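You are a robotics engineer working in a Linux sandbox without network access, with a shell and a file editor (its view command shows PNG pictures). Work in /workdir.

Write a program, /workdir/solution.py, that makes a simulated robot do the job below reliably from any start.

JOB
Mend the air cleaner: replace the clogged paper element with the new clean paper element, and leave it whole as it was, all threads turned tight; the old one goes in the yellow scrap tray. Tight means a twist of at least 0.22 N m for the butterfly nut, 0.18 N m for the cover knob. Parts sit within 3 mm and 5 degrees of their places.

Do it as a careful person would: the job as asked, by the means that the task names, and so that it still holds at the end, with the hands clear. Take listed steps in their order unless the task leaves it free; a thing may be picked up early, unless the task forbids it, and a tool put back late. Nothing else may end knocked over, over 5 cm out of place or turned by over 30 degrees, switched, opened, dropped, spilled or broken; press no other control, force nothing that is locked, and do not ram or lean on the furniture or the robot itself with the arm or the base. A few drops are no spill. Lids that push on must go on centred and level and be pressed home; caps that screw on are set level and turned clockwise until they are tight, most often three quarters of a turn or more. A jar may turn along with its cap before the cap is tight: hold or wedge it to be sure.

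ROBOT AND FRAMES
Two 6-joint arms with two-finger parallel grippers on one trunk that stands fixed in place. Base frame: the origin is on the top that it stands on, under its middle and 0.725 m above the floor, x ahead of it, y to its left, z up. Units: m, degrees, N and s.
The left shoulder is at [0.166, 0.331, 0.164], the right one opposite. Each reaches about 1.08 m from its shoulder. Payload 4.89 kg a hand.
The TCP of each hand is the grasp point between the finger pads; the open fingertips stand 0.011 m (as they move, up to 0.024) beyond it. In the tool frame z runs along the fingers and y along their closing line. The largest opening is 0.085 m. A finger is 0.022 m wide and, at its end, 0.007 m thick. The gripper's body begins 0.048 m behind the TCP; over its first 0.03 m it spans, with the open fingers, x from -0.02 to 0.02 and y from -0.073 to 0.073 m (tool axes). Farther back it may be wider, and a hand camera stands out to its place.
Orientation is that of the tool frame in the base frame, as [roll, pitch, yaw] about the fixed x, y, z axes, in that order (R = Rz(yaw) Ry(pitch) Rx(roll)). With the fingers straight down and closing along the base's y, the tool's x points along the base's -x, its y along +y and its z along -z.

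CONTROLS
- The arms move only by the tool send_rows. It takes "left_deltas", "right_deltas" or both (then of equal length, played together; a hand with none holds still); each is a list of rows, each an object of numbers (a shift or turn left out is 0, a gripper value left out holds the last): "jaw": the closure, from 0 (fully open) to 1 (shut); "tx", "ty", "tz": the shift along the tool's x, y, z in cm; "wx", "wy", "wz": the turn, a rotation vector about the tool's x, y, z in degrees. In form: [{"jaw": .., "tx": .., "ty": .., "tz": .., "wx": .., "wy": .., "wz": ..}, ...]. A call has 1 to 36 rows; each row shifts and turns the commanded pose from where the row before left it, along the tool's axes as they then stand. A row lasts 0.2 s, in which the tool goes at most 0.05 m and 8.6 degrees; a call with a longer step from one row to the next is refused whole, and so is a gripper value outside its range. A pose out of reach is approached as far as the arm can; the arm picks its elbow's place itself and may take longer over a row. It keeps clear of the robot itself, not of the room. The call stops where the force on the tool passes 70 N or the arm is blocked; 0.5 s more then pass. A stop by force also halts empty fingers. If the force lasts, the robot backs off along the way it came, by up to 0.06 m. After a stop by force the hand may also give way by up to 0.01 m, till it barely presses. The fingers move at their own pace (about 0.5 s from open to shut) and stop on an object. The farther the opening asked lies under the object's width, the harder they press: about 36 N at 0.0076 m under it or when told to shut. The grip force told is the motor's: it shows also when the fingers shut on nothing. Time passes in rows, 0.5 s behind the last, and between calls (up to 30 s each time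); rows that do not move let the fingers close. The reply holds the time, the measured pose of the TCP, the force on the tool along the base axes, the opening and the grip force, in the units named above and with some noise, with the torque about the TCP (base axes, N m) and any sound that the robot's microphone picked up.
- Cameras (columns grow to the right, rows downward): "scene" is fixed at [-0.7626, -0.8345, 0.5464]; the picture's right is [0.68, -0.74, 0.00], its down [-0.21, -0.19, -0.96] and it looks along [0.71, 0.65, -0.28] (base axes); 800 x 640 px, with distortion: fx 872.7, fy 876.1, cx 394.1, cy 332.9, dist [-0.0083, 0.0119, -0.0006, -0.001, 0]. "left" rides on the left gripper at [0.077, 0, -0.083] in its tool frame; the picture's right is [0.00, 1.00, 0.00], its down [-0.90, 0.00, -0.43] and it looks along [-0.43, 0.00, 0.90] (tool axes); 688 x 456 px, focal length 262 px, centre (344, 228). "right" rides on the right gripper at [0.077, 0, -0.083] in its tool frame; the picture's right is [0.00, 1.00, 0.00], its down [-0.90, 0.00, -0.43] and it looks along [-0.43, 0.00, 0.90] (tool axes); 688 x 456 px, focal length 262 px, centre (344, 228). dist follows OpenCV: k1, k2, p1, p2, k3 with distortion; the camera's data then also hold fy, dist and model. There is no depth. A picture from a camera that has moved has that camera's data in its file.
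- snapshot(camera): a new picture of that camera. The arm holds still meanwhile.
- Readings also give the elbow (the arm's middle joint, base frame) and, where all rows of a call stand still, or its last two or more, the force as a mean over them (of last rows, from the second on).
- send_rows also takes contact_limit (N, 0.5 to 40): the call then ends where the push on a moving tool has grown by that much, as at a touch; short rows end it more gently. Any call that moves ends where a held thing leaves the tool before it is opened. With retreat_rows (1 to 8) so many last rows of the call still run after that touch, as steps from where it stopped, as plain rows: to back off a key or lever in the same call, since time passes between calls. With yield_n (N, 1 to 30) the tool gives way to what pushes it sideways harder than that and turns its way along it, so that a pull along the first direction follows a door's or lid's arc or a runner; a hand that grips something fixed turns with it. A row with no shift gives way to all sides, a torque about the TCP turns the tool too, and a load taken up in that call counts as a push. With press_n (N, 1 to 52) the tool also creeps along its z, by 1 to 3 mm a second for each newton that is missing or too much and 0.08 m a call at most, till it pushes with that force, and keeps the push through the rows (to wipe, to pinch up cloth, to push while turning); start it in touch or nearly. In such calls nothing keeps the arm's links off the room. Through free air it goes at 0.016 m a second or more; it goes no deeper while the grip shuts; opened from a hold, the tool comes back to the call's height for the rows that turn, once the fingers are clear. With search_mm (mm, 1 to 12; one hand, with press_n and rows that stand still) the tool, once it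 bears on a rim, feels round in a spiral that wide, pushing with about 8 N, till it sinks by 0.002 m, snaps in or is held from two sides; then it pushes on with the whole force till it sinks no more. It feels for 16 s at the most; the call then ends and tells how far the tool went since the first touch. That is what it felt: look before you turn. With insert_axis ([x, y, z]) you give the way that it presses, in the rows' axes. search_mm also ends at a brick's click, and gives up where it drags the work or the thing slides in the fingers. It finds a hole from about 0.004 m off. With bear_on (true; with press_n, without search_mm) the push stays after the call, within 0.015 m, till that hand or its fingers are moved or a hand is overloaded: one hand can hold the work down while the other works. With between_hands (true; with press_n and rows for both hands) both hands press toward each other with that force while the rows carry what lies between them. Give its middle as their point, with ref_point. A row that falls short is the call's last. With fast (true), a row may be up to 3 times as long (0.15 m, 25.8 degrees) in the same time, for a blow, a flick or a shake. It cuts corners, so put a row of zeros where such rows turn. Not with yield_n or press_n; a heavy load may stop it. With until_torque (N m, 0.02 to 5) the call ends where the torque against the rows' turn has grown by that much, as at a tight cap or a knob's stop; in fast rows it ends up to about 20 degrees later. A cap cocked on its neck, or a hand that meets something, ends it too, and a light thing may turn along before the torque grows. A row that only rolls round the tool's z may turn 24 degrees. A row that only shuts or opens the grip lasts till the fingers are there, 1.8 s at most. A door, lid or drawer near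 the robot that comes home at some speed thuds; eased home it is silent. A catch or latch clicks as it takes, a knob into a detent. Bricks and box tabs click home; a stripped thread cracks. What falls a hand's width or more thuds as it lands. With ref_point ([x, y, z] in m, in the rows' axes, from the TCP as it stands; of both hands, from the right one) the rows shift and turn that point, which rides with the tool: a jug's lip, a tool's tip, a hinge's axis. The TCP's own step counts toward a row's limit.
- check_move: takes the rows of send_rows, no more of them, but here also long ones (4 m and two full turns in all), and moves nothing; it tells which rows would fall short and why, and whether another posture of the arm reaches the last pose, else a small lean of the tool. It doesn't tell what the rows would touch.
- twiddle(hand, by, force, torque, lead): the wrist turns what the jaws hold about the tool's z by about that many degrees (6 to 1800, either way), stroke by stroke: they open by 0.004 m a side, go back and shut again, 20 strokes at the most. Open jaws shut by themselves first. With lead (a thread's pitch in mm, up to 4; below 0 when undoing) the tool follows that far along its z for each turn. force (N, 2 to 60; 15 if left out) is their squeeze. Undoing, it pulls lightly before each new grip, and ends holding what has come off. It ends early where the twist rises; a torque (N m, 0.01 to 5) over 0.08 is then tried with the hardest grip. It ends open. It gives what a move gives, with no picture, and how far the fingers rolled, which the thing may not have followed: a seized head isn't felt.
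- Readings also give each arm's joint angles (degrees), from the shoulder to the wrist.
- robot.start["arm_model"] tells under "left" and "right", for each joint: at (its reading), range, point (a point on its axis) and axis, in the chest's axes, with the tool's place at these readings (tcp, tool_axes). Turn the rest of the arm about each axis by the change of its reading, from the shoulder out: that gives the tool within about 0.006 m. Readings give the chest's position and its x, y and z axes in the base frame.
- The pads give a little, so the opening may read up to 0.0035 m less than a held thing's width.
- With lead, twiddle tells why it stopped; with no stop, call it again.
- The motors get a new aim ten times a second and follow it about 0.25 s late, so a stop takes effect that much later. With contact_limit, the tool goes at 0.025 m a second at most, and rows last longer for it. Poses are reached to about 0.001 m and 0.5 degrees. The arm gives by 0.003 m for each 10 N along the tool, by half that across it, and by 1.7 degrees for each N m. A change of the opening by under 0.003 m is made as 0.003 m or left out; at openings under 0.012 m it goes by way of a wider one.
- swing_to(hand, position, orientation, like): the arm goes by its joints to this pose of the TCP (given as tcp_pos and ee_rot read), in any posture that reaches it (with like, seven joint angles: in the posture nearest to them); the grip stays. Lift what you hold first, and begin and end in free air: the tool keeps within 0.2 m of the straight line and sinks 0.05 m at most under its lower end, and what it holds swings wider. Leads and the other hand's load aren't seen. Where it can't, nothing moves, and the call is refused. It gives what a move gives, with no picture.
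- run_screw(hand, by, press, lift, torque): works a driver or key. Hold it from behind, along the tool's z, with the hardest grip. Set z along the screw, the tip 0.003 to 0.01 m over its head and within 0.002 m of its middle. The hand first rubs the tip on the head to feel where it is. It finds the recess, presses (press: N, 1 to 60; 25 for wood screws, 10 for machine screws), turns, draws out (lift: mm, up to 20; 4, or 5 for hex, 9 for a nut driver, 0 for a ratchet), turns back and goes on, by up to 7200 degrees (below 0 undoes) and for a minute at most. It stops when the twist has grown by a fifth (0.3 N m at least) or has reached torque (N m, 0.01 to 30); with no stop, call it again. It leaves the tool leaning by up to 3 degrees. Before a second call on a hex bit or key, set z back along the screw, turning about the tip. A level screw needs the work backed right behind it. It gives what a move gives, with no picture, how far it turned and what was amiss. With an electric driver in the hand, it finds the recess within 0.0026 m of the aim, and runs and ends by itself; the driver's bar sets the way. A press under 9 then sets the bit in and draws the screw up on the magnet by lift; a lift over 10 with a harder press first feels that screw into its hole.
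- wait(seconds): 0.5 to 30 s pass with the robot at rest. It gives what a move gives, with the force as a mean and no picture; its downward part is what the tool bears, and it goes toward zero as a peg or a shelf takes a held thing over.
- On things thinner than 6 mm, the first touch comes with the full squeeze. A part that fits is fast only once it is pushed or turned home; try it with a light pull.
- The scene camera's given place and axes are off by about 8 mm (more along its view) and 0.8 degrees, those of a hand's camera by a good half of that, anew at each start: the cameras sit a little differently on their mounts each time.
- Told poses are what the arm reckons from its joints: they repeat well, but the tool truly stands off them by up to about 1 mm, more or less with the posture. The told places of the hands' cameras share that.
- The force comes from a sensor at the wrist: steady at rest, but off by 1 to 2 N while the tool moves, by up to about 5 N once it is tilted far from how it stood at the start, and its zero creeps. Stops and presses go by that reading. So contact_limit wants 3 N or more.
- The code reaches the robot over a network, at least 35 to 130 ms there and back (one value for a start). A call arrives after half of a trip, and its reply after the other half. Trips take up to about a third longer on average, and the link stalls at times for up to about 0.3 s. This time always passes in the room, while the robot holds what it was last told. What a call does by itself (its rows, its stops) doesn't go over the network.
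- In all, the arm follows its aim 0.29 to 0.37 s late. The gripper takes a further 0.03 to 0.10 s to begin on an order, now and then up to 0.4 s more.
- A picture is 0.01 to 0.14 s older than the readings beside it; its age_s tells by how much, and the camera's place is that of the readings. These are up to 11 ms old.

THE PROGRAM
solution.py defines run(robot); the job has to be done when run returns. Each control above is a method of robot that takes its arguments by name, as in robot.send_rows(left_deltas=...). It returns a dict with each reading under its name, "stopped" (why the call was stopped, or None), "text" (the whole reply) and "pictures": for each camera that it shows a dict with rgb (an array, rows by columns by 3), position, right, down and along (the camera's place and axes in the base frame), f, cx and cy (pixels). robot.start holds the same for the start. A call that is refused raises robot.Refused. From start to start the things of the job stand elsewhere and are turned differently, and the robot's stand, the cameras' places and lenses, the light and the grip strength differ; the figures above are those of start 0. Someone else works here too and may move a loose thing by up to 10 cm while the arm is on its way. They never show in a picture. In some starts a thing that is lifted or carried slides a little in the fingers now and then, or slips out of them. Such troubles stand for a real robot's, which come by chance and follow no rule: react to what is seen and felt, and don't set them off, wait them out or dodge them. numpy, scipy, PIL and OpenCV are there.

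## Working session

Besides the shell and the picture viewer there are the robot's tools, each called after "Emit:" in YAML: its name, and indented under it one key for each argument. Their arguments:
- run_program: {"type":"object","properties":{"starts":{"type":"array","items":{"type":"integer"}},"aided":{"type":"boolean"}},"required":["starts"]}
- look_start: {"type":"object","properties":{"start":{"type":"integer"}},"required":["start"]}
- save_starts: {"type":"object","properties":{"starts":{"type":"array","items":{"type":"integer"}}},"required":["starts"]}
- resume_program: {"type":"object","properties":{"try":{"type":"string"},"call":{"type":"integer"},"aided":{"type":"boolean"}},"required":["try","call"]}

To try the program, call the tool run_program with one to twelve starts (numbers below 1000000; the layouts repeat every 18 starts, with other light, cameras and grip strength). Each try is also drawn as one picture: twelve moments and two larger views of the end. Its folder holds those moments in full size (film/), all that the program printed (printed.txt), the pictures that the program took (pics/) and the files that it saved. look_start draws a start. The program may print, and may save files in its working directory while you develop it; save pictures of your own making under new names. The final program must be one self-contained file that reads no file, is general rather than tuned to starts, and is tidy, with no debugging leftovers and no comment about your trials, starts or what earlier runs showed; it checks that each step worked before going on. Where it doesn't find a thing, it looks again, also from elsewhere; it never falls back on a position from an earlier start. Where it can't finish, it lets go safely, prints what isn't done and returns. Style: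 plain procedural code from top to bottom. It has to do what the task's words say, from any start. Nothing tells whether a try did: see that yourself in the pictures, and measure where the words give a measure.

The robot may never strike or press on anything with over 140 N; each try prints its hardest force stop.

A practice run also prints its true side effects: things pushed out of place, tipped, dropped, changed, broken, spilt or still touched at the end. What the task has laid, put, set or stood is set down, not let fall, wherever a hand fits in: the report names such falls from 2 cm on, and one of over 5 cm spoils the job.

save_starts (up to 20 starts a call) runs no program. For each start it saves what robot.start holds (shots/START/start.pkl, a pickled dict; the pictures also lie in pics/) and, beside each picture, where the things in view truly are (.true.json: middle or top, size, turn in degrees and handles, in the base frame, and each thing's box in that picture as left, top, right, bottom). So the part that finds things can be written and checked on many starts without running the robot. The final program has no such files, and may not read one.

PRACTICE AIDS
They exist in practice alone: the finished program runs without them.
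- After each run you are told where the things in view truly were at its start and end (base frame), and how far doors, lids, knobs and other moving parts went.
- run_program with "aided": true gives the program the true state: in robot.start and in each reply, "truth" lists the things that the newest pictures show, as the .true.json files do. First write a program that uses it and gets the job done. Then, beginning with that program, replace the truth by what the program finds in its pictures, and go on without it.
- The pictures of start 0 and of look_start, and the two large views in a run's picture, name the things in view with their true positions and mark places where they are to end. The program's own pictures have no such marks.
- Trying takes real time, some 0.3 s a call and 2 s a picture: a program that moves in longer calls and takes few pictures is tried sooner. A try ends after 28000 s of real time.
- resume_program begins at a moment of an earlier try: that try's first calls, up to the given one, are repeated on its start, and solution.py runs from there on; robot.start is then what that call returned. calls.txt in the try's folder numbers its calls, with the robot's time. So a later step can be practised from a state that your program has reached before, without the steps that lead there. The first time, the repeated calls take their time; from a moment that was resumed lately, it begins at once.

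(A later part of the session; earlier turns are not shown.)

```bash
cd /workdir/dev; cat c_vision.py d_survey.py
```

```text
# ---------------------------------------------------------------- seeing

def look(s):
    """A picture of the left hand's camera, with all that is needed to measure in it."""
    picture = s.robot.snapshot(camera="left")["pictures"]["left"]
    focal = np.array([picture["f"], picture.get("fy", picture["f"])])
    centre = np.array([picture["cx"], picture["cy"]])
    rgb = np.asarray(picture["rgb"], np.float32) / 255
    if picture.get("dist") is not None:
        lens = np.array([[focal[0], 0, centre[0]], [0, focal[1], centre[1]], [0, 0, 1]])
        rgb = cv2.undistort(rgb, lens, np.asarray(picture["dist"], float))
    if s.white is None:
        lit = rgb[(rgb.min(axis=2) > 0.2) & (rgb.max(axis=2) < 0.9)]
        s.white = np.median(lit / lit.mean(axis=1, keepdims=True), axis=0)
    rgb = cv2.GaussianBlur(rgb / s.white, (0, 0), 0.7)
    shades = np.sqrt(rgb + 0.02) @ np.float32([[0.33, 1, 0], [0.33, -1, 1], [0.33, 0, -1]])
    told = frame(picture["position"], np.column_stack([picture["right"], picture["down"], picture["along"]]))
    return SimpleNamespace(rgb=rgb, shades=shades, hsv=cv2.cvtColor(rgb, cv2.COLOR_RGB2HSV), focal=focal, centre=centre,
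                           told=told, camera=told @ s.mount, hand=tool(s), opening=opening(s))


def project(view, points):
    local = carried(np.linalg.inv(view.camera), points)
    return local[..., :2] / np.maximum(local[..., 2:], MM) * view.focal + view.centre


def rays(view, pixels):
    flat = (np.reshape(pixels, (-1, 2)) - view.centre) / view.focal
    return np.c_[flat, np.ones(len(flat))] @ view.camera[:3, :3].T


def on_level(view, pixels, z):
    """The points at height z that show at these pixels."""
    along, eye = rays(view, pixels), view.camera[:3, 3]
    return eye + along * (z - eye[2]) / np.minimum(along[:, 2:], -0.05)


def sample(image, pixels):
    return cv2.remap(image, pixels.astype(np.float32), None, cv2.INTER_LINEAR, borderMode=cv2.BORDER_REPLICATE)


def colour_mask(view, colour):
    """The pixels of a colour; for black and steel, those that stand out from the grey around them."""
    hue, saturation, value = view.hsv.transpose(2, 0, 1)
    if colour not in COLOURS:
        around = cv2.medianBlur(np.uint8(np.clip(value, 0, 1) * 255), 101 if colour == "black" else 21) / 255
        ratio = (value + 0.01) / (around + 0.01)
        mask = ((ratio < 0.6 if colour == "black" else np.abs(ratio - 1) > 0.18) & (saturation < 0.4)).astype(np.uint8)
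        return cv2.morphologyEx(mask, cv2.MORPH_CLOSE, np.ones((5, 5)))
    middle, half, least = COLOURS[colour]
    return ((np.abs(nearest(hue, middle) - middle) < half) & (saturation > least) & (value > 0.08)).astype(np.uint8)


@cache
def outline(name):
    """Points on a part's edges and the edges' directions there, in its own frame."""
    points, directions = [], []
    for radius, z in PARTS[name].rims:
        angle = np.linspace(0, 2 * np.pi, int(20 + 1.5 * radius), endpoint=False)
        points.append(np.c_[radius * np.cos(angle), radius * np.sin(angle), np.full_like(angle, z)])
        directions.append(np.c_[-np.sin(angle), np.cos(angle), np.zeros_like(angle)])
    if name == "nut":
        for end in (-1, 1):
            corners = np.array([[(end * radius, face, z) for radius, z in WING] for face in (-WING_HALF, WING_HALF)])
            lines = [side[i:i + 2] for side in corners for i in range(len(WING) - 1)] + [corners[:, 1], corners[:, 2]]
            for start, stop in lines:
                count = int(np.linalg.norm(stop - start) / 1.5)
                points.append(start + np.outer((np.arange(count) + 0.5) / count, stop - start))
                directions.append(np.tile((stop - start) / np.linalg.norm(stop - start), (count, 1)))
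    return np.vstack(points) * MM, np.vstack(directions)


def in_sight(view, points):
    """Which points lie within the picture and are not hidden by the hand."""
    pixels = project(view, points)
    framed = ((pixels > 3) & (pixels < np.array(view.rgb.shape[1::-1]) - 4)).all(axis=1)
    to_hand = np.linalg.inv(view.hand)
    eye, ends = carried(to_hand, view.camera[:3, 3]), carried(to_hand, points)
    tip, half = fingertip(view.opening), view.opening / 2
    for x in (-0.012, 0, 0.012, 0.02):
        share = (eye[0] - x) / np.maximum(eye[0] - ends[:, 0], 1e-6)
        _, y, z = (eye + (ends - eye) * share[:, None]).T
        finger = (x < 0.02) & (z < tip + MM) & (np.abs(y) > half - MM) & (np.abs(y) < half + 0.01 + 0.3 * (tip - z))
        links = (z < tip - 0.04) & (np.abs(y) > half - 0.008) & (np.abs(y) < 0.075)
        framed &= ~((share < 1) & (finger | links | ((z < -0.046) & (np.abs(y) < 0.075))))
    return framed


def behind(view, points, name, place):
    """Which points a part hides."""
    to_part = np.linalg.inv(place)
    starts = carried(to_part, points) / MM
    toward = carried(to_part, view.camera[:3, 3]) / MM - starts
    steps = starts[:, None] + toward[:, None] * np.geomspace(0.003, 0.9, 70)[:, None]
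    radius, z = np.hypot(steps[..., 0], steps[..., 1]), steps[..., 2]
    hidden = np.zeros(len(points), bool)
    for outer, inner, low, high in PARTS[name].tubes:
        hidden |= ((radius < outer - 0.3) & (radius > inner + 0.3) & (z > low) & (z < high - 0.2)).any(axis=1)
    if name == "nut":
        inside = (np.abs(steps[..., 1]) < WING_HALF) & (radius > WING[0, 0])
        for corner, side in zip(WING, np.diff(WING, axis=0)):
            inside &= side[0] * (z - corner[1]) < side[1] * (np.abs(steps[..., 0]) - corner[0])
        hidden |= inside.any(axis=1)
    return hidden


def visible_edges(view, name, place):
    """A part's edge points that show in a view, their pixels, and the edges' normals in the picture."""
    points, directions = outline(name)
    points, directions = carried(place, points), directions @ place[:3, :3].T
    shown = in_sight(view, points) & ~behind(view, points, name, place)
    pixels = project(view, points[shown])
    along = project(view, points[shown] + 0.1 * MM * directions[shown]) - pixels
    return points[shown], pixels, along[:, ::-1] * [1, -1] / (np.linalg.norm(along, axis=1, keepdims=True) + 1e-12)


def edge_support(view, pixels, normals):
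    """From 0 to 1, how plainly an edge with the given normal runs through each pixel."""
    def contrast(direction):
        return np.linalg.norm(sample(view.shades, pixels + direction) - sample(view.shades, pixels - direction), axis=-1)
    across, along = contrast(normals), contrast(normals[..., ::-1] * [1, -1])
    return across ** 2 / (across ** 2 + (3 * along) ** 2 + 0.025 ** 2)


def supports(views, name, place):
    """The edge support of each point of a part's outline that shows in the pictures."""
    support = []
    for view in views:
        _, pixels, normals = visible_edges(view, name, place)
        if len(pixels):
            support.extend(edge_support(view, pixels[None], normals[None])[0])
    return np.array(support)


def match(views, name, place):
    """From 0 to 1, how well the pictures bear out a part at this place."""
    support = supports(views, name, place)
    return float(support.sum() / max(len(support), 25))


def convincing(name):
    """The match from which a part counts as seen; the shiny nut shows fewer edges."""
    return 0.4 if name == "nut" else 0.55


def edge_misses(view, name, place, reach):
    """For edge points with an edge within reach pixels: the point, pixels per metre of its shift, and the miss."""
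    points, pixels, normals = visible_edges(view, name, place)
    if not len(points):
        return points, points, np.zeros(0)
    offsets = np.arange(-reach - 0.75, reach + 0.76, 0.125)
    profile = sample(view.shades, pixels[:, None] + offsets[:, None] * normals[:, None])
    contrast, offsets = np.linalg.norm(profile[:, 12:] - profile[:, :-12], axis=2), offsets[7:-7]
    peak = (contrast[:, 1:-1] >= contrast[:, :-2]) & (contrast[:, 1:-1] > contrast[:, 2:]) & (contrast[:, 1:-1] > 0.015)
    misses = offsets[(contrast[:, 1:-1] * peak * np.exp(-(offsets / reach) ** 2)).argmax(axis=1)]
    slopes = np.column_stack([((project(view, points + 0.1 * MM * axis) - pixels) * normals).sum(axis=1) / (0.1 * MM)
                              for axis in np.eye(3)])
    weight = peak.any(axis=1) / np.sqrt(1 + (misses / (0.3 * reach)) ** 2)
    return points, slopes * weight[:, None], misses * weight


def fit(views, name, place, shift, tilt=(0, 0, 0), axes=np.eye(3), reaches=(4, 3, 2, 1.5, 1.5)):
    """Draw a part's place onto its edges. shift and tilt tell how free it is along and about the axes."""
    freedom = np.kron(np.eye(2), axes) * np.r_[shift, np.radians(tilt)]
    pivot, start, change = carried(place, [0, 0, 0.8 * height_of(name)]), place, np.zeros(6)
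    for reach in reaches:
        points, slopes, misses = (np.concatenate(each) for each in zip(*[edge_misses(v, name, place, reach) for v in views]))
        effect = np.c_[slopes, np.cross(points - pivot, slopes)] @ freedom
        change += np.linalg.solve(effect.T @ effect + np.eye(6), effect.T @ misses - change)
        place = nudged(start, freedom @ change, pivot)
    return place


def slide_to_edges(view, name, place, span):
    """Shift a part on its level, by up to span pixels, to where its edges show best."""
    _, pixels, normals = visible_edges(view, name, place)
    if not len(pixels):
        return place
    shifts = np.mgrid[-span:span + 1, -span:span + 1].reshape(2, -1).T
    best = shifts[edge_support(view, pixels + shifts[:, None], normals[None]).sum(axis=1).argmax()]
    point = carried(place, [0, 0, 0.8 * height_of(name)])
    return frame(on_level(view, project(view, point) + best, point[2])[0] - point) @ place


def locate(view, name, guess, span=10):
    """The place of a part that rests near a guess, and how well it matches."""
    place = fit([view], name, slide_to_edges(view, name, guess, span), (0.01, 0.01, 0), (0, 0, 10))
    return match([view], name, place), place


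def ways_round(name, foot):
    """The places of an upright part that look different."""
    return [frame(foot, turned("Z", angle)) for angle in (range(0, 180, 10) if name == "nut" else [0])]


def ways_to_lie(name, point):
    """The places in which a part can rest with its middle over a point of a level top."""
    turns = [place[:3, :3] for place in ways_round(name, point)]
    for tilt in PARTS[name].tilts:
        rolls = (-20, 20) if (name, tilt) == ("nut", 90) else [0]
        turns += [turned("ZXZ", angle, tilt, roll) for angle in ([0] if tilt == 180 else range(0, 360, 15)) for roll in rolls]
    return [resting(name, axes, point) for axes in turns]


def blobs(mask, least):
    """The pixels of each patch of a mask that has at least so many, the largest first."""
    count, labels, stats, _ = cv2.connectedComponentsWithStats(mask)
    order = sorted(range(1, count), key=lambda i: -stats[i, cv2.CC_STAT_AREA])
    return [np.argwhere(labels == i)[:, ::-1] for i in order if stats[i, cv2.CC_STAT_AREA] >= least]


def bench_mask(s, view):
    """The pixels that are not hidden by the leaflet, whose drawings look like the parts."""
    mask = np.ones(view.rgb.shape[:2], np.uint8)
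    for board in s.fixtures.get("leaflet", [])[:1]:
        axes, eye = board[7:].reshape(3, 3), view.camera[:3, 3]
        along = rays(view, np.argwhere(mask)[:, ::-1]) @ axes
        origin = (eye - board[:3]) @ axes
        length = -origin[0] / np.where(np.abs(along[:, 0]) < 1e-9, 1e-9, along[:, 0])
        hit = (np.abs(origin + along * length[:, None])[:, 1:] < board[4:6] - 0.01).all(axis=1) & (length > 0)
        mask[hit.reshape(mask.shape)] = 0
    return mask


def in_tray(s, point, margin=0.0):
    return s.tray is not None and (np.abs(carried(np.linalg.inv(s.tray), point)[:2]) < TRAY[:2] / 2 - margin).all()


def ground(s, name, point):
    """The height of whatever else is known to stand at a point of the bench."""
    heights = [s.tray[2, 3] if in_tray(s, point) else 0.0]
    for other, place in s.places.items():
        radius = np.linalg.norm(point[:2] - place[:2, 3]) / MM
        heights += [place[2, 3] + high * MM for outer, inner, _, high in PARTS[other].tubes if other != name and inner <= radius < outer]
    if s.stud is not None and np.linalg.norm(point[:2] - s.stud[:2]) < radius_of("cover"):
        heights.append(ELEMENT.seat)
    return max(heights)


def spot(s, view, name, ways=ways_to_lie):
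    """Search a whole picture for a part that lies about; gives matches and their places."""
    found, radius, height = [], radius_of(name), height_of(name)
    twins = [middle_of(other, place) for other, place in s.places.items() if other != name and PARTS[other] is PARTS[name]]
    for pixels in blobs(colour_mask(view, PARTS[name].colour) & bench_mask(s, view), 40):
        for level in np.arange(STUD_TOP, -MM, -0.005):
            point = on_level(view, pixels.mean(axis=0), level + 0.6 * height)[0]
            if ground(s, name, point) >= level:
                break
        middle, sides, _ = rectangle(on_level(view, pixels, level + 0.6 * height))
        if 0.8 * radius < sides[0] < 3 * radius + 1.5 * height and (BENCH[0] < middle).all() and (middle < BENCH[1]).all():
            places = [slide_to_edges(view, name, guess, 12) for guess in ways(name, np.r_[middle, ground(s, name, point)])]
            places.sort(key=lambda place: -match([view], name, place))
            found += [locate(view, name, place, 1) for place in places[:3]]
    return [(score, place) for score, place in found if all(np.linalg.norm(middle_of(name, place) - twin) > 0.045 for twin in twins)]


def spot_on_stud(s, view, name):
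    """The best match for a part at any height on the stud, and its place; near ties go to its seat."""
    guesses = [guess for z in np.arange(PARTS[name].seat, STUD_TOP + 2 * MM, 2 * MM) for guess in ways_round(name, s.stud + z * UP)]
    guesses.sort(key=lambda guess: -match([view], name, guess))
    places = [fit([view], name, guess, (0.5 * MM, 0.5 * MM, 2 * MM), (0, 0, 5), reaches=(2, 1.5)) for guess in guesses[:30]]
    place = max(places, key=lambda place: match([view], name, place) - 0.004 * min(abs(place[2, 3] - PARTS[name].seat) / MM, 8))
    return match([view], name, place), place


def rectangle(points):
    """Middle, long and short side, and axes of the least rectangle round level points."""
    middle, sides, angle = cv2.minAreaRect((points[:, :2] / MM).astype(np.float32))
    return np.array(middle) * MM, np.sort(sides)[::-1] * MM, turned("Z", angle + (0 if sides[0] > sides[1] else 90))


def spot_tray(s, view):
    """Note the scrap tray's place if the picture shows it whole."""
    mask = cv2.morphologyEx(colour_mask(view, "yellow") & bench_mask(s, view), cv2.MORPH_CLOSE, np.ones((3, 3)))
    for pixels in blobs(mask, 500):
        middle, sides, axes = rectangle(on_level(view, pixels, TRAY[2]))
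        if np.abs(sides - TRAY[:2]).max() < 0.015:
            s.tray = frame([*middle, 0.004], axes)
            s.fixtures["tray"] = [box([*middle, TRAY[2] / 2] + side * axes @ (axis * TRAY / 2), (1 - axis) * TRAY / 2, axes, MM)
                                  for axis in np.eye(3)[:2] for side in (-1, 1)]
            return True
    return False


def textured_points(first, second):
    """Points in space that can be followed from one view to another near it."""
    images = [np.uint8(np.clip(view.rgb.mean(axis=2), 0, 1) * 255) for view in (first, second)]
    before = cv2.goodFeaturesToTrack(images[0], 1500, 0.01, 4)[:, 0]
    guess = project(second, on_level(first, before, 0.12)).astype(np.float32)
    after, followed, _ = cv2.calcOpticalFlowPyrLK(*images, before, guess, winSize=(15, 15), maxLevel=2,
                                                  flags=cv2.OPTFLOW_USE_INITIAL_FLOW)
    one, two = rays(first, before), rays(second, after)
    normal, baseline = np.cross(one, two), second.camera[:3, 3] - first.camera[:3, 3]
    square = (normal ** 2).sum(axis=1) + 1e-12
    points = first.camera[:3, 3] + one * ((np.cross(baseline, two) * normal).sum(axis=1) / square)[:, None]
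    return points[(followed[:, 0] > 0) & (np.abs(normal @ baseline) < 2.5 * MM * np.sqrt(square))]


def spot_leaflet(s, points):
    """Note where the leaflet stands if enough of the points lie on a board that leans like it."""
    points = points[(points[:, 2] > 0.01) & (points[:, 2] < LEAFLET.height) & (np.hypot(*points[:, :2].T) < 0.9)]
    best = (np.zeros(0), 0, 0)
    for angle in np.arange(-90, 90, 0.5):
        depth = points @ turned("Z", angle)[:, 0] - LEAFLET.slope * points[:, 2]
        counts, edges = np.histogram(depth, np.arange(-0.9, 0.9, 0.004))
        front = edges[np.convolve(counts, [1, 1, 1], "same").argmax()] + 0.002
        best = max(best, (points[np.abs(depth - front) < 0.006], angle, front), key=lambda option: len(option[0]))
    inliers, angle, front = best
    if len(inliers) < 60:
        return False
    axes = turned("Z", angle)
    across = np.sort(inliers @ axes[:, 1])
    start = max(across, key=lambda edge: np.sum((across >= edge) & (across < edge + LEAFLET.width - 0.02)))
    end = across[across < start + LEAFLET.width - 0.02].max()
    middle, half = (start + end) / 2, max(LEAFLET.width - 0.01 - (end - start) / 2, LEAFLET.width / 2)
    top = LEAFLET.height * np.array([LEAFLET.slope, 0, 1])
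    s.fixtures["leaflet"] = [
        box(axes @ ([front, middle, 0] + top / 2), [0.005, half, np.linalg.norm(top) / 2], axes @ turned("Y", bearing(top[::-2]))),
        box(axes @ [front + LEAFLET.depth / 2, middle, 0], [LEAFLET.depth / 2, half, 0.005], axes),
        box(axes @ [front + 0.85 * LEAFLET.depth, middle, 0.1], [0.15 * LEAFLET.depth, half, 0.1], axes)]
    return True


# ---------------------------------------------------------------- getting to know the bench

def look_at(s, point, distance, heading, lean):
    """A picture with the point in it, from a clear pose near the asked distance and heading. A load is not tipped."""
    boxes, easy, poses = obstacles(s), easy_heading(s, point), []
    sight = np.array([0, 0, 1] if s.holding else [-0.4, 0, 0.92])
    for farther in (0, 0.04, 0.08, 0.13, 0.2):
        for other_heading, other_lean in dict.fromkeys([(heading, lean), (heading, 0), (heading / 2, lean), (0, lean), (0, 35), (0, 0)]):
            pose = np.r_[0, 0, 0, easy + other_heading, s.pose[4] if s.holding else other_lean]
            pose[:3] = point - carried(hand_frame(pose), [0.077, 0, -0.083] + (distance + farther) * sight)
            if clearance(s, [pose], opening(s), boxes) > 0.015:
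                poses.append(pose)
    travel(s, *poses)
    return look(s)


def look_round(s, point, distance, headings, lean):
    """Pictures of a point from those of the headings that the hand can get to."""
    for heading in headings:
        with suppress(Trouble):
            yield look_at(s, point, distance, heading, lean)


def survey(s):
    """From above the bench, find the leaflet, the cleaner, the new element and the tray."""
    views, points = [], np.zeros((0, 3))
    stations = [(0.30, 0.26, 0.42, 180, 15), (0.24, 0.05, 0.38, 180, 15), (0.22, -0.14, 0.34, 150, 28),
                (0.34, -0.05, 0.42, 110, 25), (0.20, 0.10, 0.42, 120, 25), (0.32, -0.22, 0.36, 180, 10)]
    for number, station in enumerate(stations):
        for pose in (np.array(station), np.add(station, [0, -0.04, 0, 0, 0])):
            if not move(s, raised(s.pose, max(0.36 - s.pose[2], 0)), pose):
                raise Trouble("the hand was stopped on its way over the bench")
            views.append(look(s))
        points = np.vstack([points, textured_points(*views[-2:])])
        if number < 2:
            continue
        spot_leaflet(s, points)
        found = {"cover": spot_cleaner(s, views), "new element": spot_in_views(s, views, "new element")}
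        if any(spot_tray(s, view) for view in views[::-1]) and all(place is not None for place in found.values()):
            s.places.update(found)
            return views
    raise Trouble("the cleaner, the new element and the scrap tray were not all found")


def second_opinions(views, name, guesses):
    """The best guesses, in the order of how well they match in their second best view, with that match."""
    places = [place for _, place in sorted(guesses, key=lambda guess: -guess[0])[:30]]
    scores = [sorted([0] + [locate(view, name, place, 5)[0] for view in views])[-2] for place in places]
    return sorted(zip(scores, places), key=lambda option: -option[0])


def agreed(views, name, guesses):
    """The guess that two views bear out, if there is one."""
    score, place = best_of(second_opinions(views, name, guesses))
    return place if score > 0.45 else None


def spot_in_views(s, views, name):
    return agreed(views, name, [found for view in views for found in spot(s, view, name, ways_round)])


def spot_cleaner(s, views):
    seat, guesses = PARTS["cover"].seat, []
    for view in views:
        for pixels in blobs(colour_mask(view, "red") & bench_mask(s, view), 500)[:3]:
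            middle = on_level(view, pixels.mean(axis=0), seat + 0.06)[0]
            guesses.append(locate(view, "cover", frame([*middle[:2], seat]), 14))
    return agreed(views, "cover", guesses)


def calibrate(s, far_views):
    """Look at the cover from several sides; solve for how the camera sits and where the stud stands."""
    top = s.places["cover"][:3, 3] + 0.1 * UP
    views = [look_at(s, top, *how) for how in ((0.2, 100, 0), (0.19, 0, 35), (0.18, 0, 0), (0.2, -100, 0))]
    names, change = ("cover", "new element"), np.zeros(10)
    sightings = []
    for view in views + far_views:
        for index, name in enumerate(names):
            score, place = locate(view, name, s.places[name], 16)
            if score > 0.4:
                place = fit([view], name, place, (0.005,) * 3, (0.5, 0.5, 0))
                points, slopes, misses = edge_misses(view, name, place, 1.5)
                sightings.append((view, index, points, slopes, misses + (slopes * (points - carried(s.places[name] @ np.linalg.inv(place), points))).sum(axis=1)))
    if sum(index == 0 and any(view is near for near in views) for view, index, *_ in sightings) < 3:
        raise Trouble("the cover does not show well enough to measure from")
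    start = dict(s.places)
    freedom = np.r_[[5 * MM] * 3, [np.radians(0.5)] * 3, [0.02] * 4]
    for reach in (3, 2, 1.5, 1.5, 1.5):
        effects = []
        for view, index, points, slopes, _ in sightings:
            effect = np.zeros((len(points), 10))
            effect[:, :3] = -slopes @ view.camera[:3, :3]
            effect[:, 3:6] = -np.cross(points - view.camera[:3, 3], slopes) @ view.camera[:3, :3]
            effect[:, 6 + 2 * index:8 + 2 * index] = slopes[:, :2]
            effects.append(effect * freedom)
        effect, misses = np.vstack(effects), np.concatenate([sighting[4] for sighting in sightings])
        change += freedom * np.linalg.solve(effect.T @ effect + np.eye(10), effect.T @ misses - change / freedom)
        s.mount = nudged(np.eye(4), change[:6], np.zeros(3))
        for view in views + far_views:
            view.camera = view.told @ s.mount
        for index, name in enumerate(names):
            s.places[name] = frame([*change[6 + 2 * index:8 + 2 * index], 0]) @ start[name]
        sightings = [(view, index, *edge_misses(view, names[index], s.places[names[index]], reach)) for view, index, *_ in sightings]
    s.stud = s.places["cover"][:3, 3] * [1, 1, 0]
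    for name, part in PARTS.items():
        s.places.setdefault(name, frame(s.stud + part.seat * UP))
    plate = np.vstack([on_level(view, np.argwhere(cv2.erode(colour_mask(view, "blue"), np.ones((3, 3))) & bench_mask(s, view))[:, ::-1], 0.004)
                       for view in views])
    middle, sides, axes = rectangle(np.vstack([plate[np.linalg.norm(plate - s.stud, axis=1) < 0.15], s.stud]))
    s.fixtures["base plate"] = [box([*middle, 0], [*sides / 2, 0.006], axes), box([*middle, 0], [sides[0] / 2, 0.03, 0.05], axes)]
    s.fixtures["stud"] = drum(frame(s.stud), 0.05, 0.032) + [rod(s.stud, s.stud + (STUD_TOP - 0.004) * UP, 0.004)]
    any(spot_tray(s, view) for view in far_views[::-1])


def find(s, view, name):
    """Note the exact place of a part on the bench, which must be near its noted place."""
    score, place = locate(view, name, s.places[name], 14)
    if score < convincing(name) * (1 if tilt_of(place) < ASKEW else 0.75):
        raise Trouble(f"the {name} is not where it should be")
    s.places[name] = place


def note_moves(s, view):
    """Note the new places of tall parts that a picture shows to have been moved; gives their names."""
    moved = []
    for name, before in s.places.items():
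        if name != s.holding and height_of(name) > 0.04 and not on_stud(s, before):
            score, place = best_of(spot(s, view, name, ways_round))
            if score > 0.65 and 0.012 < np.linalg.norm(place[:3, 3] - before[:3, 3]) < 0.13:
                s.places[name] = place
                moved.append(name)
    return moved


def rise(s, height=0.2):
    if s.pose[2] < height and not move(s, raised(s.pose, height - s.pose[2]), step=0.015) and s.reply["stopped"]:
        raise Trouble(f"the hand could not be raised: {s.reply['stopped']}")


def settle(views, name, guess):
    """How a part lies that several views show near a guess; gives the match and the place."""
    level = guess[2, 3] - resting(name, guess[:3, :3], np.zeros(3))[2, 3]
    places = []
    for place in ways_to_lie(name, np.r_[middle_of(name, guess)[:2], level]):
        place[:3, 3] = np.median([slide_to_edges(view, name, place, 12)[:3, 3] for view in views], axis=0)
        places.append(place)
    places.sort(key=lambda place: -sum(locate(view, name, place, 3)[0] for view in views))
    places = [fit(views, name, place, (5 * MM, 5 * MM, 2 * MM), (3, 3, 10), reaches=(6, 4, 3, 2, 2, 1.5, 1.5)) for place in places[:10]]
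    place = max(places, key=lambda place: (supports(views, name, place) - 0.65 * convincing(name)).sum())
    return match(views, name, place), place


def can_be(s, name, place):
    """Whether a part has room at a place. The black knob and the steel nut look like bits of many other things."""
    room = gaps(middle_of(name, place)[None], obstacles(s, name)).min()
    return name not in TIGHT or room > 0.006


def search(s, name):
    """Look from several sides for a part that is not where it was, on the stud and all over the bench."""
    last, views, guesses, tried, finds = s.places[name][:3, 3] * [1, 1, 0], [], [], [], []
    rise(s, 0.26)
    for point in (last, s.stud, s.tray[:3, 3], np.r_[BENCH.mean(axis=0) + [0.17, -0.05], 0]):
        s.places[name] = frame(last)
        for view in look_round(s, point + height_of(name) * UP, 0.27, (0, 70, -70), 10):
            views.append(view)
            guesses += [guess for guess in spot(s, view, name) if can_be(s, name, guess[1])] + [spot_on_stud(s, view, name)]
        for score, guess in second_opinions(views, name, guesses)[:15]:
            middle = middle_of(name, guess)
            if score < 0.6 * convincing(name) or any(np.linalg.norm(middle - other) < 0.02 for other in tried):
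                continue
            tried.append(middle)
            s.places[name] = guess
            near = list(look_round(s, middle, 0.17 + radius_of(name), (-90, 0, 90), 0))
            finds.append(settle(near if len(near) > 1 else near + views, name, guess))
            if finds[-1][0] > 1.1 * convincing(name):
                break
        score, place = best_of(finds)
        if score > convincing(name):
            break
    if score < 0.85 * convincing(name):
        s.places[name] = frame(last)
        raise Lost(f"the {name} is nowhere to be seen")
    s.places[name] = place
    return score


def tray_in_place(s, view):
    """Whether what shows of the tray lies where the tray was noted."""
    for pixels in blobs(colour_mask(view, "yellow") & bench_mask(s, view), 1000)[:1]:
        points = carried(np.linalg.inv(s.tray), on_level(view, pixels, 0.8 * TRAY[2]))
        return np.mean((np.abs(points[:, :2]) < TRAY[:2] / 2 + 0.008).all(axis=1)) > 0.95
    return False


def search_tray(s):
    rise(s)
    if not any(spot_tray(s, view) for view in look_round(s, s.tray[:3, 3], 0.33, (0, 70, -70, 120), 10)):
        raise Trouble("the scrap tray is nowhere to be seen")
```

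```bash
cd /workdir/dev; cat e_handling.py f_job.py z_run.py harness.py inj.py
```

```text
# ---------------------------------------------------------------- parts on the bench

def wide_for(s, name):
    """The opening that passes a part."""
    return float(np.clip((opening(s) if s.holding else PARTS[name].width) + 0.025, 0.052, WIDE_OPEN))


def on_stud(s, place, within=0.004):
    return np.linalg.norm(place[:2, 3] - s.stud[:2]) < within if s.stud is not None else False


def load(s):
    """The place of the held part."""
    return tool(s) @ s.held


def grip_pose(name, foot, heading):
    return np.r_[foot + PARTS[name].grip * UP, heading, PARTS[name].lean]


def upright_lean(held):
    """The hand's lean at which a part that is held like this stands upright."""
    return nearest(bearing([-held[2, 2], held[0, 2]]), np.mean(LEANS))


def standing_pose(s, foot, heading):
    """The hand's pose that holds its load on a point, as upright as it can."""
    pose = np.r_[0, 0, 0, heading, np.clip(upright_lean(s.held), *LEANS)]
    place = hand_frame(pose) @ s.held
    pose[:3] = (foot if tilt_of(place) < 3 else resting(s.holding, place[:3, :3], foot)[:3, 3]) - place[:3, 3]
    return pose


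def by_room(s, name, poses, least=-0.005):
    """Those poses that leave room to come down to them and open the fingers, the roomiest first."""
    boxes = obstacles(s, name)
    rooms = [clearance(s, [raised(pose, by) for by in (0, 0.04, 0.12)], wide_for(s, name), boxes) for pose in poses]
    merits = [min(room, 0.025) - 7e-5 * abs(pose[3] - easy_heading(s, pose[:3])) for room, pose in zip(rooms, poses)]
    return [poses[i] for i in np.argsort(merits)[::-1] if rooms[i] > least]


def free_spots(s, name):
    """Points of the bench that have room for a part, the best first: clear of other things and of the edge."""
    spots = np.array([(x, y, 0) for x in np.arange(0.02, BENCH[1, 0] - 0.11, 0.02) for y in np.arange(BENCH[0, 1] + 0.1, 0.19, 0.02)])
    boxes = obstacles(s, name)
    space = np.minimum(gaps(spots, boxes).min(axis=1), gaps(spots + 0.1 * UP, boxes).min(axis=1) - 0.02) - radius_of(name)
    merit = (np.minimum(space, 0.022 + 0.4 * height_of(name)) - 0.03 * np.linalg.norm(spots - s.stud, axis=1)
             - 0.02 * (spots[:, 0] < 0.09))
    return [spots[i] for i in np.argsort(-merit) if space[i] > 0.01 and not in_tray(s, spots[i])]


def check_hold(s):
    """Make sure that the load is still in the fingers, and note it if it has slid; gives the picture."""
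    name, view, grip = s.holding, look(s), s.reply["left_finger_force"]
    squashing = view.hand @ np.diag([1, np.clip(opening(s) / PARTS[name].width, 0.7, 1), 1, 1])
    before, axes = squashing @ s.held, turned("Z", s.pose[3])
    score = match([view], name, fit([view], name, before, (0.5 * MM,) * 3, (0, 1, 3), axes, (3, 2, 1.5)))
    slid = [fit([view], name, frame(-by * MM * UP) @ before, (0.3 * MM, 0.3 * MM, 3 * MM), (0, 3, 3), axes) for by in range(-3, 19, 3)]
    better, place = best_of((match([view], name, place), place) for place in slid)
    view.score = max(score, better)
    if opening(s) < 0.0095 or (grip < 3 and max(score, better) < (0.55 if grip < 0.3 else 0.35)):
        s.places[name], s.holding = load(s), None
        raise Trouble(f"the {name} is no longer in the fingers")
    if better > score + 0.08 and np.linalg.norm(place[:3, 3] - before[:3, 3]) > 4 * MM:
        s.held = np.linalg.inv(squashing) @ place
    return view


def close_on(s, name, squeeze):
    s.touching = True
    jaws(s, squeeze)
    if abs(opening(s) - PARTS[name].width) > 0.006:
        raise Trouble(f"the fingers did not close on the {name}")
    s.holding, s.held = name, np.linalg.inv(tool(s)) @ s.places[name]


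def release(s):
    s.places[s.holding] = load(s)
    jaws(s, wide_for(s, s.holding))
    s.holding, s.touching = None, False


def reach_for(s, name, poses):
    """Bring the open fingers round a part, to the first of these poses that there is a way to, after a last look."""
    travel(s, *[raised(pose, HOVER) for pose in poses])
    noted = s.places[name]
    find(s, look(s), name)
    change = s.places[name] @ np.linalg.inv(noted)
    pose = np.r_[carried(change, s.pose[:3] - HOVER * UP), s.pose[3] + bearing(change[:3, 0]), s.pose[4]]
    if not (move(s, raised(pose, HOVER)) and move(s, pose, contact_limit=6)) and s.pose[2] > pose[2] + 4 * MM:
        raise Trouble(f"the fingers met something on their way to the {name}")


def grip_headings(s, name):
    """The headings at which the fingers can close on a part as it lies."""
    place = s.places[name]
    easy = easy_heading(s, place[:3, 3])
    if ASKEW < tilt_of(place) < 180 - ASKEW:
        return nearest(bearing(place[:3, 2]) + np.array([0, 180]), easy)
    if name == "nut":
        return nearest(bearing(place[:3, 0]) + np.add.outer([0, 180], [-WING_LAG, WING_LAG]).ravel(), easy)
    return easy + np.arange(-135, 136, 15)


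def plain_grips(s, name):
    """The poses for the grip in which a part is fitted; none if it has fallen over or stands in a tight place."""
    place = s.places[name]
    return by_room(s, name, [grip_pose(name, place[:3, 3], heading) for heading in grip_headings(s, name) if tilt_of(place) < ASKEW])


def pick_up(s, name):
    s.places[name][:3, :3] = turned("Z", bearing(s.places[name][:3, 0]))
    jaws(s, wide_for(s, name))
    reach_for(s, name, plain_grips(s, name))
    close_on(s, name, PARTS[name].squeeze)


def lift(s):
    """Lift the load clear of the bench or of the stud."""
    name = s.holding
    height = LIFT + (STUD_TOP if on_stud(s, load(s), radius_of(name)) else 0)
    for _ in range(4):
        missing = resting(name, load(s)[:3, :3], height * UP)[2, 3] - load(s)[2, 3]
        if missing < 0.005:
            s.touching = False
            return
        move(s, raised(s.pose, missing), contact_limit=40 if name == "seal" else 20)
        if stopped_by(s, "force"):
            break
        check_hold(s)
    raise Trouble(f"the {name} could not be lifted")


def hover(s, spots, least):
    """Bring the load over the first of these points where the hand has so much room; gives that point."""
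    for foot in spots:
        poses = [standing_pose(s, foot, easy_heading(s, foot) + angle) for angle in range(-120, 121, 40)]
        if poses := by_room(s, s.holding, poses, least):
            way = next(filter(None, (way_to(s, raised(pose, LIFT)) for pose in poses[:4])), None)
            if way is None:
                continue
            follow(s, way)
            if moved := note_moves(s, check_hold(s)):
                raise Trouble(f"the {moved[0]} has been moved")
            return foot
    raise Trouble(f"there is no room to put the {s.holding} down")


def set_down(s, foot):
    """Lower the load until it stands at a point, and let go; gives a picture of it there."""
    name, pose = s.holding, standing_pose(s, foot, s.pose[3])
    move(s, raised(pose, LIFT))
    s.touching = True
    move(s, raised(pose, -MM), contact_limit=5)
    if load(s)[2, 3] > foot[2] + 0.016:
        if stopped_by(s, "force") and name != "old element":
            s.fixtures.setdefault("unknown", []).extend(drum(frame(foot), 0.03, load(s)[2, 3]))
        move(s, raised(pose, HOVER), step=0.015)
        raise Trouble(f"the {name} did not get down to the bench")
    release(s)
    s.places[name] = frame(foot, turned("Z", bearing(s.places[name][:3, 0])))
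    move(s, raised(s.pose, HOVER), step=0.015)
    view = look(s)
    find(s, view, name)
    return view


def park(s):
    set_down(s, hover(s, free_spots(s, s.holding), 0.012))


def scrap(s):
    hover(s, [s.tray[:3, 3]], -0.005)
    if not (tray_in_place(s, look(s)) and tray_in_place(s, set_down(s, s.tray[:3, 3]))):
        raise Trouble("the scrap tray is not where it was")


def pinch_pose(name, place, heading, lean):
    """The pose that has a part between the pads, with the fingertips no lower than they may be."""
    part, tip = PARTS[name], fingertip(pinch_width(name, place))
    if tilt_of(place) < ASKEW:
        floor = place[2, 3] + part.grip - tip
        pinch = np.r_[place[:2, 3], floor + 0.006]
    else:
        floor = place[2, 3] - resting(name, place[:3, :3], np.zeros(3))[2, 3] + 1.5 * MM
        pinch = carried(place, [0, 0, part.pinch if tilt_of(place) < 150 else min(part.pinch, 0.012)])
    pose = np.r_[0, 0, 0, heading, lean]
    pose[:3] = pinch - carried(hand_frame(pose), [0, 0, tip - 0.012])
    corners = carried(hand_frame(pose), [[-0.011, 0, tip], [0.011, 0, tip]])
    return raised(pose, max(floor - corners[:, 2].min(), 0))


def pinch_width(name, place):
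    return 2 * radius_of(name) if name in ("nut", "lid") and tilt_of(place) > ASKEW else PARTS[name].width


def rescue(s, name):
    """Pinch a part however there is room, and put it on a free spot, as upright as the hand can lean it."""
    place, boxes, options = s.places[name], obstacles(s, name), []
    jaws(s, pinch_width(name, place) + 0.022)
    for heading in grip_headings(s, name):
        for lean in range(LEANS[0], LEANS[1] + 1, 10):
            pose = pinch_pose(name, place, heading, lean)
            held = np.linalg.inv(hand_frame(pose)) @ place
            tilt_left = abs(upright_lean(held) - np.clip(upright_lean(held), LEANS[0] + 10, LEANS[1] - 10))
            room = clearance(s, [pose, raised(pose, HOVER / 2), raised(pose, HOVER)], opening(s), boxes)
            if room > -0.005 and (name != "cover" or held[2, 2] < 0.1):
                options.append((min(room, 0.015) / MM - max(tilt_left, 10) - 0.1 * abs(lean), pose))
    reach_for(s, name, [pose for _, pose in sorted(options, key=lambda option: -option[0])])
    s.touching = True
    jaws(s, PARTS[name].squeeze)
    s.holding, s.held = name, np.linalg.inv(tool(s)) @ s.places[name]
    lift(s)
    park(s)
    search(s, name)


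# ---------------------------------------------------------------- parts on the stud

def sits_at(s, name):
    """Look at the stud from above and note where a part sits on it; gives its height over its seat."""
    travel(s, np.r_[s.stud + max(0.195, s.places[name][2, 3] + height_of(name) + 0.035) * UP, easy_heading(s, s.stud), 0])
    view = look(s)
    note_moves(s, view)
    score, place = spot_on_stud(s, view, name)
    if score < 0.75 * convincing(name):
        raise Trouble(f"the {name} does not show on the stud")
    s.places[name] = place
    return place[2, 3] - PARTS[name].seat


def stroke_end(s, side):
    """The hand's heading at the anticlockwise (1) or clockwise (-1) end of a half turn."""
    return easy_heading(s, s.stud) - 10 + 90 * side


def unscrew(s, name):
    """Undo the knob or the nut by half turns, till a light pull lifts it."""
    turns = 0
    while turns < 12:
        slack = upward_force(s)
        close_on(s, name, 0)
        turns += (stroke_end(s, 1) - s.pose[3]) / 360
        if not spin(s, stroke_end(s, 1) - s.pose[3]):
            release(s)
            break
        low = raised(s.pose, PITCH / 2)
        move(s, raised(low, 3.5 * MM))
        if slack - upward_force(s) < 3:
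            s.turns.setdefault(name, turns)
            return
        move(s, low)
        release(s)
        spin(s, -180)
    raise Trouble(f"the {name} does not come undone")


def take_from_stud(s, name):
    """Grip a part where it sits on the stud, and undo it if it has a thread."""
    part = PARTS[name]
    jaws(s, wide_for(s, name))
    over = sits_at(s, name)
    heading = {"knob": stroke_end(s, -1),
               "nut": nearest(bearing(s.places[name][:3, 0]) + WING_LAG, stroke_end(s, 0), 180)}.get(name, easy_heading(s, s.stud))
    s.places[name][:3, 3] = s.stud + (part.seat + (over if over > 3 * MM else 0)) * UP
    pose = grip_pose(name, s.places[name][:3, 3], heading)
    travel(s, raised(pose, max(STUD_TOP + 0.02 - pose[2], 0.035)))
    if not move(s, pose, contact_limit=6):
        raise Trouble(f"the fingers met something on their way to the {name}")
    if name in TIGHT:
        unscrew(s, name)
    else:
        close_on(s, name, 0 if name == "seal" else part.squeeze)


def lower_onto_stud(s):
    """Bring the load down the stud to its seat or, if it has a thread, to the start of that."""
    name = s.holding
    heading = stroke_end(s, 1) if name in TIGHT else easy_heading(s, s.stud)
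    goal = PARTS[name].seat + s.turns.get(name, 0) * PITCH
    travel(s, standing_pose(s, s.stud + (STUD_TOP + LIFT) * UP, heading))
    check_hold(s)
    move(s, standing_pose(s, s.stud + (STUD_TOP + 0.008) * UP, heading))
    s.touching = True
    if name == "seal":
        move(s, raised(s.pose, -0.014), contact_limit=8)
        jaws(s, 0)
    push = 35 if name == "seal" else 7
    for _ in range(5):
        move(s, raised(s.pose, goal - load(s)[2, 3] - 0.4 * MM * push), contact_limit=push)
        if load(s)[2, 3] - goal < 2 * MM:
            return
        if stopped_by(s, "force"):
            send(s, [{}] * 3, s.pose, press_n=8, search_mm=3, insert_axis=(-s.aim[2, :3]).tolist())
    raise Trouble(f"the {name} does not go down the stud")


def screw_down(s):
    """Run the knob or nut down by half turns till it bears; then pull it up twice, to double the twist asked."""
    name, to_go, stops, twist = s.holding, s.turns[s.holding], 0, 0.14
    move(s, raised(s.pose, -2 * MM))
    for _ in range(30):
        before, pace = s.pose[3], 3 if stops else 5 if to_go < 1.7 else 12
        stroke_done = spin(s, stroke_end(s, -1) - before, pace, until_torque=twist)
        stops += stopped_by(s, "torque")
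        to_go -= (before - s.pose[3]) / 360
        release(s)
        if stops and to_go > 1.5:
            raise Trouble(f"the {name} binds before it is down")
        if stops == 3:
            return
        if stroke_done:
            wings = nearest(bearing(s.places[name][:3, 0]) - WING_LAG, stroke_end(s, 0.4), 180)
            spin(s, (wings if name == "nut" else stroke_end(s, 1)) - s.pose[3])
        move(s, grip_pose(name, s.stud + (PARTS[name].seat + max(to_go, 0) * PITCH) * UP, s.pose[3]))
        unloaded = s.reply["left_ft_torque"][2]
        close_on(s, name, 0)
        if stops:
            twist = max(2 * TIGHT[name] - (s.reply["left_ft_torque"][2] - unloaded), 0.1)
    release(s)
    raise Trouble(f"the {name} does not get tight")


# ---------------------------------------------------------------- the job

def get_hold(s, name):
    """Have a part in the fingers and lift it clear, wherever it is now."""
    for _ in range(4):
        if s.holding:
            return lift(s)
        if on_stud(s, s.places[name]) and tilt_of(s.places[name]) < ASKEW:
            take_from_stud(s, name)
        elif plain_grips(s, name):
            pick_up(s, name)
        else:
            rescue(s, name)
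    raise Trouble(f"the {name} could not be stood up")


def take_off(s, name):
    place = s.places[name]
    if name == "old element" and not s.holding and tilt_of(place) > ASKEW and in_tray(s, middle_of(name, place), 0.025):
        return
    get_hold(s, name)
    (scrap if name == "old element" else park)(s)


def put_on(s, name):
    if s.holding:
        take_off(s, name)
    get_hold(s, name)
    lower_onto_stud(s)
    (screw_down if name in TIGHT else release)(s)
    rise(s, max(STUD_TOP + 0.02, s.pose[2] + 0.035))
    if abs(sits_at(s, name)) > 4 * MM:
        raise Trouble(f"the {name} is not on its seat")


def recover(s, name):
    """After a mishap, see whether the part is still held, and else where it is."""
    if s.holding:
        with suppress(Trouble):
            check_hold(s)
    if not s.holding:
        if s.touching:
            jaws(s, wide_for(s, name))
        s.touching = False
        search(s, name)
    if name == "old element":
        search_tray(s)


def attempt(s, step, name):
    losses = 0
    for number in range(TRIES):
        try:
            if number:
                recover(s, name)
            return step(s, name)
        except (Trouble, s.robot.Refused) as trouble:
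            print(f"Trouble: {trouble}")
            losses += isinstance(trouble, Lost)
            if losses == 2:
                break
    raise Trouble(f"gave up on the {name}")


def begin(robot):
    s = SimpleNamespace(robot=robot, reply=robot.start, mount=np.eye(4), white=None, places={}, holding=None, held=None,
                        touching=False, tray=None, stud=None, turns={})
    s.shoulder = np.add(robot.start["arm_model"]["left"]["point"][0], robot.start["chest position"])
    s.fixtures = {
        "mast": drum(np.eye(4), 0.056, 0.09) + [box([-0.015, 0, 0.1], [0.095, 0.028, 0.015]), rod([-0.02, 0, 0.11], [-0.15, 0, 0.7], 0.02)],
        "beyond the bench": [box([BENCH[1, 0] + 0.5, 0, 0.5], [0.5, 2, 1])],
        "left base": [rod(s.shoulder * [1, 1, 0], s.shoulder + 0.02 * UP, 0.07)]}
    adopt_measured_pose(s)
    return s


def get_ready(s):
    stow_right_arm(s)
    try:
        calibrate(s, survey(s))
    except Trouble as trouble:
        print(f"Trouble: {trouble}")
        s.places.clear()
        calibrate(s, survey(s))


def withdraw(s):
    """Put down what is still held, if need be on whatever is under it, and take the hand clear."""
    with suppress(Trouble, s.robot.Refused):
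        if s.holding:
            get_hold(s, s.holding)
            park(s)
    with suppress(Trouble, s.robot.Refused):
        if s.holding:
            move(s, raised(s.pose, -s.pose[2]), contact_limit=5)
            release(s)
    with suppress(Trouble, s.robot.Refused):
        if s.touching:
            jaws(s, opening(s) + 0.025)
        rise(s, 0.28)


def run(robot):
    s = begin(robot)
    steps = [(take_off, name) for name in ("knob", "cover", "nut", "seal", "lid", "foam", "old element")]
    steps += [(put_on, name) for name in ("new element", "foam", "lid", "seal", "nut", "cover", "knob")]
    try:
        get_ready(s)
        while steps:
            attempt(s, *steps[0])
            steps.pop(0)
        print("The air cleaner is mended.")
    except (Trouble, robot.Refused) as trouble:
        print(f"Stopped: {trouble}.")
        print("Not done:", ", ".join(f"{step.__name__.replace('_', ' ')} the {name}" for step, name in steps))
    withdraw(s)


# ======== development harness
import pickle as _pk, builtins as _b, time as _time, traceback as _tb
np.set_printoptions(precision=4, suppress=True, linewidth=200)
_H = SimpleNamespace(n=0, shots=[], truth={}, reply=None, s=None, depth=0, states={}, part=None)
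def log(*a):
    with open('log.txt', 'a') as f: _b.print(*a, file=f)
class _Proxy:
    def __init__(self, robot):
        self._r = robot; self.start = robot.start; self.Refused = robot.Refused; _H.reply = robot.start; self._t(robot.start)
    def _t(self, r):
        t = r.get('truth') or []
        t = t['things'] if isinstance(t, dict) else t
        for x in t:
            o = _H.truth.get(x['name']); key = 'centre' if 'centre' in x else 'top'
            if o and key in x and np.linalg.norm(np.subtract(o[key], x[key])) > 0.0025 and x['name'] != _NAMES.get(_H.part):
                log(f"[{_H.n}] MOVED {x['name']} {o[key]} yaw {o['yaw']} (call {o['n']}) -> {x[key]} yaw {x['yaw']} tilt {x.get('tilt')}")
            _H.truth[x['name']] = dict(x, n=_H.n)
        return t
    def __getattr__(self, name):
        def f(**k):
            drop = name == 'send_rows' and 'inject' in globals() and inject(k)
            r = getattr(self._r, name)(**k); _H.n += 1
            if drop:
                r = self._r.send_rows(left_deltas=[{'jaw': _H.jaw}, {}]); _H.n += 1
                r['stopped'] = 'stopped in row 1 (left hand): the held thing left the tool'; log(f'[{_H.n}] !! INJECTED slip of {_H.s.holding} at {r["left_tcp_pos"]}')
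            elif 'jaw' in k.get('left_deltas', [{}])[0]: _H.jaw = k['left_deltas'][0]['jaw']
            t = self._t(r)
            if name == 'snapshot':
                p = dict(r['pictures'][k['camera']]); p['rgb'] = cv2.imencode('.png', p['rgb'])[1]
                s = _H.s
                _H.shots.append(dict(pic=p, n=_H.n, truth=t, reply={a: b for a, b in _H.reply.items() if a not in ('pictures', 'truth')},
                                     state=_state(s)))
            elif 'left_tcp_pos' in r:
                _H.reply = r
                o = {a: b for a, b in k.items() if 'deltas' not in a}; rows = k.get('left_deltas', [])
                what = 'jaw %.4f' % ((1 - rows[0]['jaw']) * .085) if rows and 'jaw' in rows[0] else 'spin' if rows and list(rows[0]) == ['wz'] else name[:4]
                log(f"    .{_H.n} t={r['time_s']} {what} {o or ''} p={r['left_tcp_pos']} y={r['left_ee_rot'][2]} F={r['left_ft_force']} Tz={r['left_ft_torque'][2]} o={r['left_opening']} g={r['left_finger_force']}",
                    ('STOP ' + r['stopped'].split('hand): ')[-1][:60]) if r['stopped'] else '', [l[:200] for l in r['text'].split('\n') if not l.startswith(('left_', 'right_', 'chest', 'time_s', 'left joints', 'right joints', 'stopped', 'stops so', 'head pan'))] or '')
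            return r
        return f
def _state(s):
    return s and _pk.loads(_pk.dumps({a: b for a, b in vars(s).items() if a not in ('robot', 'reply', 'views')}))
_NAMES = {'knob': 'cover knob', 'cover': 'cleaner cover', 'nut': 'butterfly nut', 'seal': 'rubber seal', 'lid': 'element lid', 'foam': 'foam sleeve', 'old element': 'clogged paper element', 'new element': 'clean paper element'}
def _cmp(name, place):
    x = _H.truth.get(_NAMES[name])
    if place is None: return 'none'
    c = carried(place, [0, 0, (0.017 if name == 'nut' else height_of(name)) / 2])
    mine = f"c={c} tilt={np.degrees(np.arccos(np.clip(place[2,2],-1,1))):.1f} yaw={bearing(place[:3,0]):.0f}"
    return mine + (f" err={np.round((c - x['centre']) * 1000, 1)} true tilt={x['tilt']} yaw={x['yaw']} age={_H.n - x['n']}" if x else '')
def _wrap(fname):
    g = globals()
    if fname not in g: return
    f = g[fname]
    def w(*a, **k):
        s = a[0] if a and isinstance(a[0], SimpleNamespace) and hasattr(a[0], 'robot') else None
        if s: _H.s = s
        name = next((x for x in a if isinstance(x, str) and x in PARTS), None)
        if s and fname in _TOP: _H.part = name; _H.states[(_H.n, fname, name)] = _state(s); log(f'[{_H.n}] >> {fname} {name or ""}')
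        t0 = _time.process_time()
        try: r = f(*a, **k)
        except Exception as e:
            if not getattr(e, 'told', 0): log(f'[{_H.n}] !! {fname} {name}: {e!r}')
            e.told = 1
            raise
        s = _H.s; name = name or (s and s.holding)
        txt = ''; r0 = r
        if fname == 'check_hold': r = r.score
        if name and s:
            txt = _cmp(name, tool(s) @ s.held if s.holding == name else s.places.get(name))
            if s.holding == name: txt += f' held={np.round(s.held[:3,3]*1000,1)}'
        if fname == 'calibrate':
            txt = f"mount={np.round(s.mount[:3,3]*1000,1)} {np.round(Rotation.from_matrix(s.mount[:3,:3]).as_rotvec(degrees=True),2)} stud={s.stud} white={s.white}\n   el {_cmp('new element', s.places['new element'])}\n   tray {s.tray[:2,3]} {bearing(s.tray[:3,0]):.0f} true {[_H.truth.get('air scrap', {}).get(q) for q in ('top', 'yaw')]} plate {s.fixtures['base plate'][0][:5]}"
            L = s.fixtures.get('leaflet')
            txt += f"\n   leaflet {L and (L[1][:2], L[1][4].round(3), bearing(L[1][[7,10]]).round(1) - 90)} true {[_H.truth.get('air cleaner leaflet', {}).get(q) for q in ('centre', 'yaw')]}"
        log(f"[{_H.n}] {fname} {name or ''} -> {round(float(r), 4) if isinstance(r, (float, bool, np.bool_)) else ''} {txt} cpu={_time.process_time() - t0:.1f}")
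        return r0
    g[fname] = w; w.__name__ = fname
_TOP = ('take_off', 'put_on')
for _f in _TOP + ('survey', 'calibrate', 'find', 'check_hold', 'unscrew', 'screw_down', 'sits_at', 'rescue', 'search', 'lower_onto_stud'): _wrap(_f)
_run = run
def run(robot):
    try: (globals().get('experiment') or _run)(_Proxy(robot))
    except Exception: log(_tb.format_exc()); _b.print(_tb.format_exc().strip().split("\n")[-1][:100])
    finally:
        _pk.dump(_H.shots, open('shots.pkl', 'wb')); _pk.dump(_H.states, open('states.pkl', 'wb'))
_H.rng = None; _H.drops = 0
def inject(k):
    """Let the load slip at a random row of some carries."""
    s = _H.s; rows = k.get('left_deltas')
    if not (s and s.holding and rows and 'tx' in rows[0]): return False
    if _H.rng is None: _H.rng = np.random.default_rng(int(abs(s.mount[0, 3]) * 1e9))
    path = sum(np.linalg.norm([r.get(q, 0) for q in ('tx', 'ty', 'tz')]) for r in rows)
    if path < 8 or 'contact_limit' in k or _H.drops >= 4 or _H.rng.random() > 0.3: return False
    i = _H.rng.integers(1, len(rows)); rows = [dict(r) for r in (rows + [{}])[:i + 2]]
    rows[i]['jaw'] = float(max(0, 1 - (opening(s) + 0.008) / .085)); k['left_deltas'] = rows; _H.drops += 1
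    return True
```

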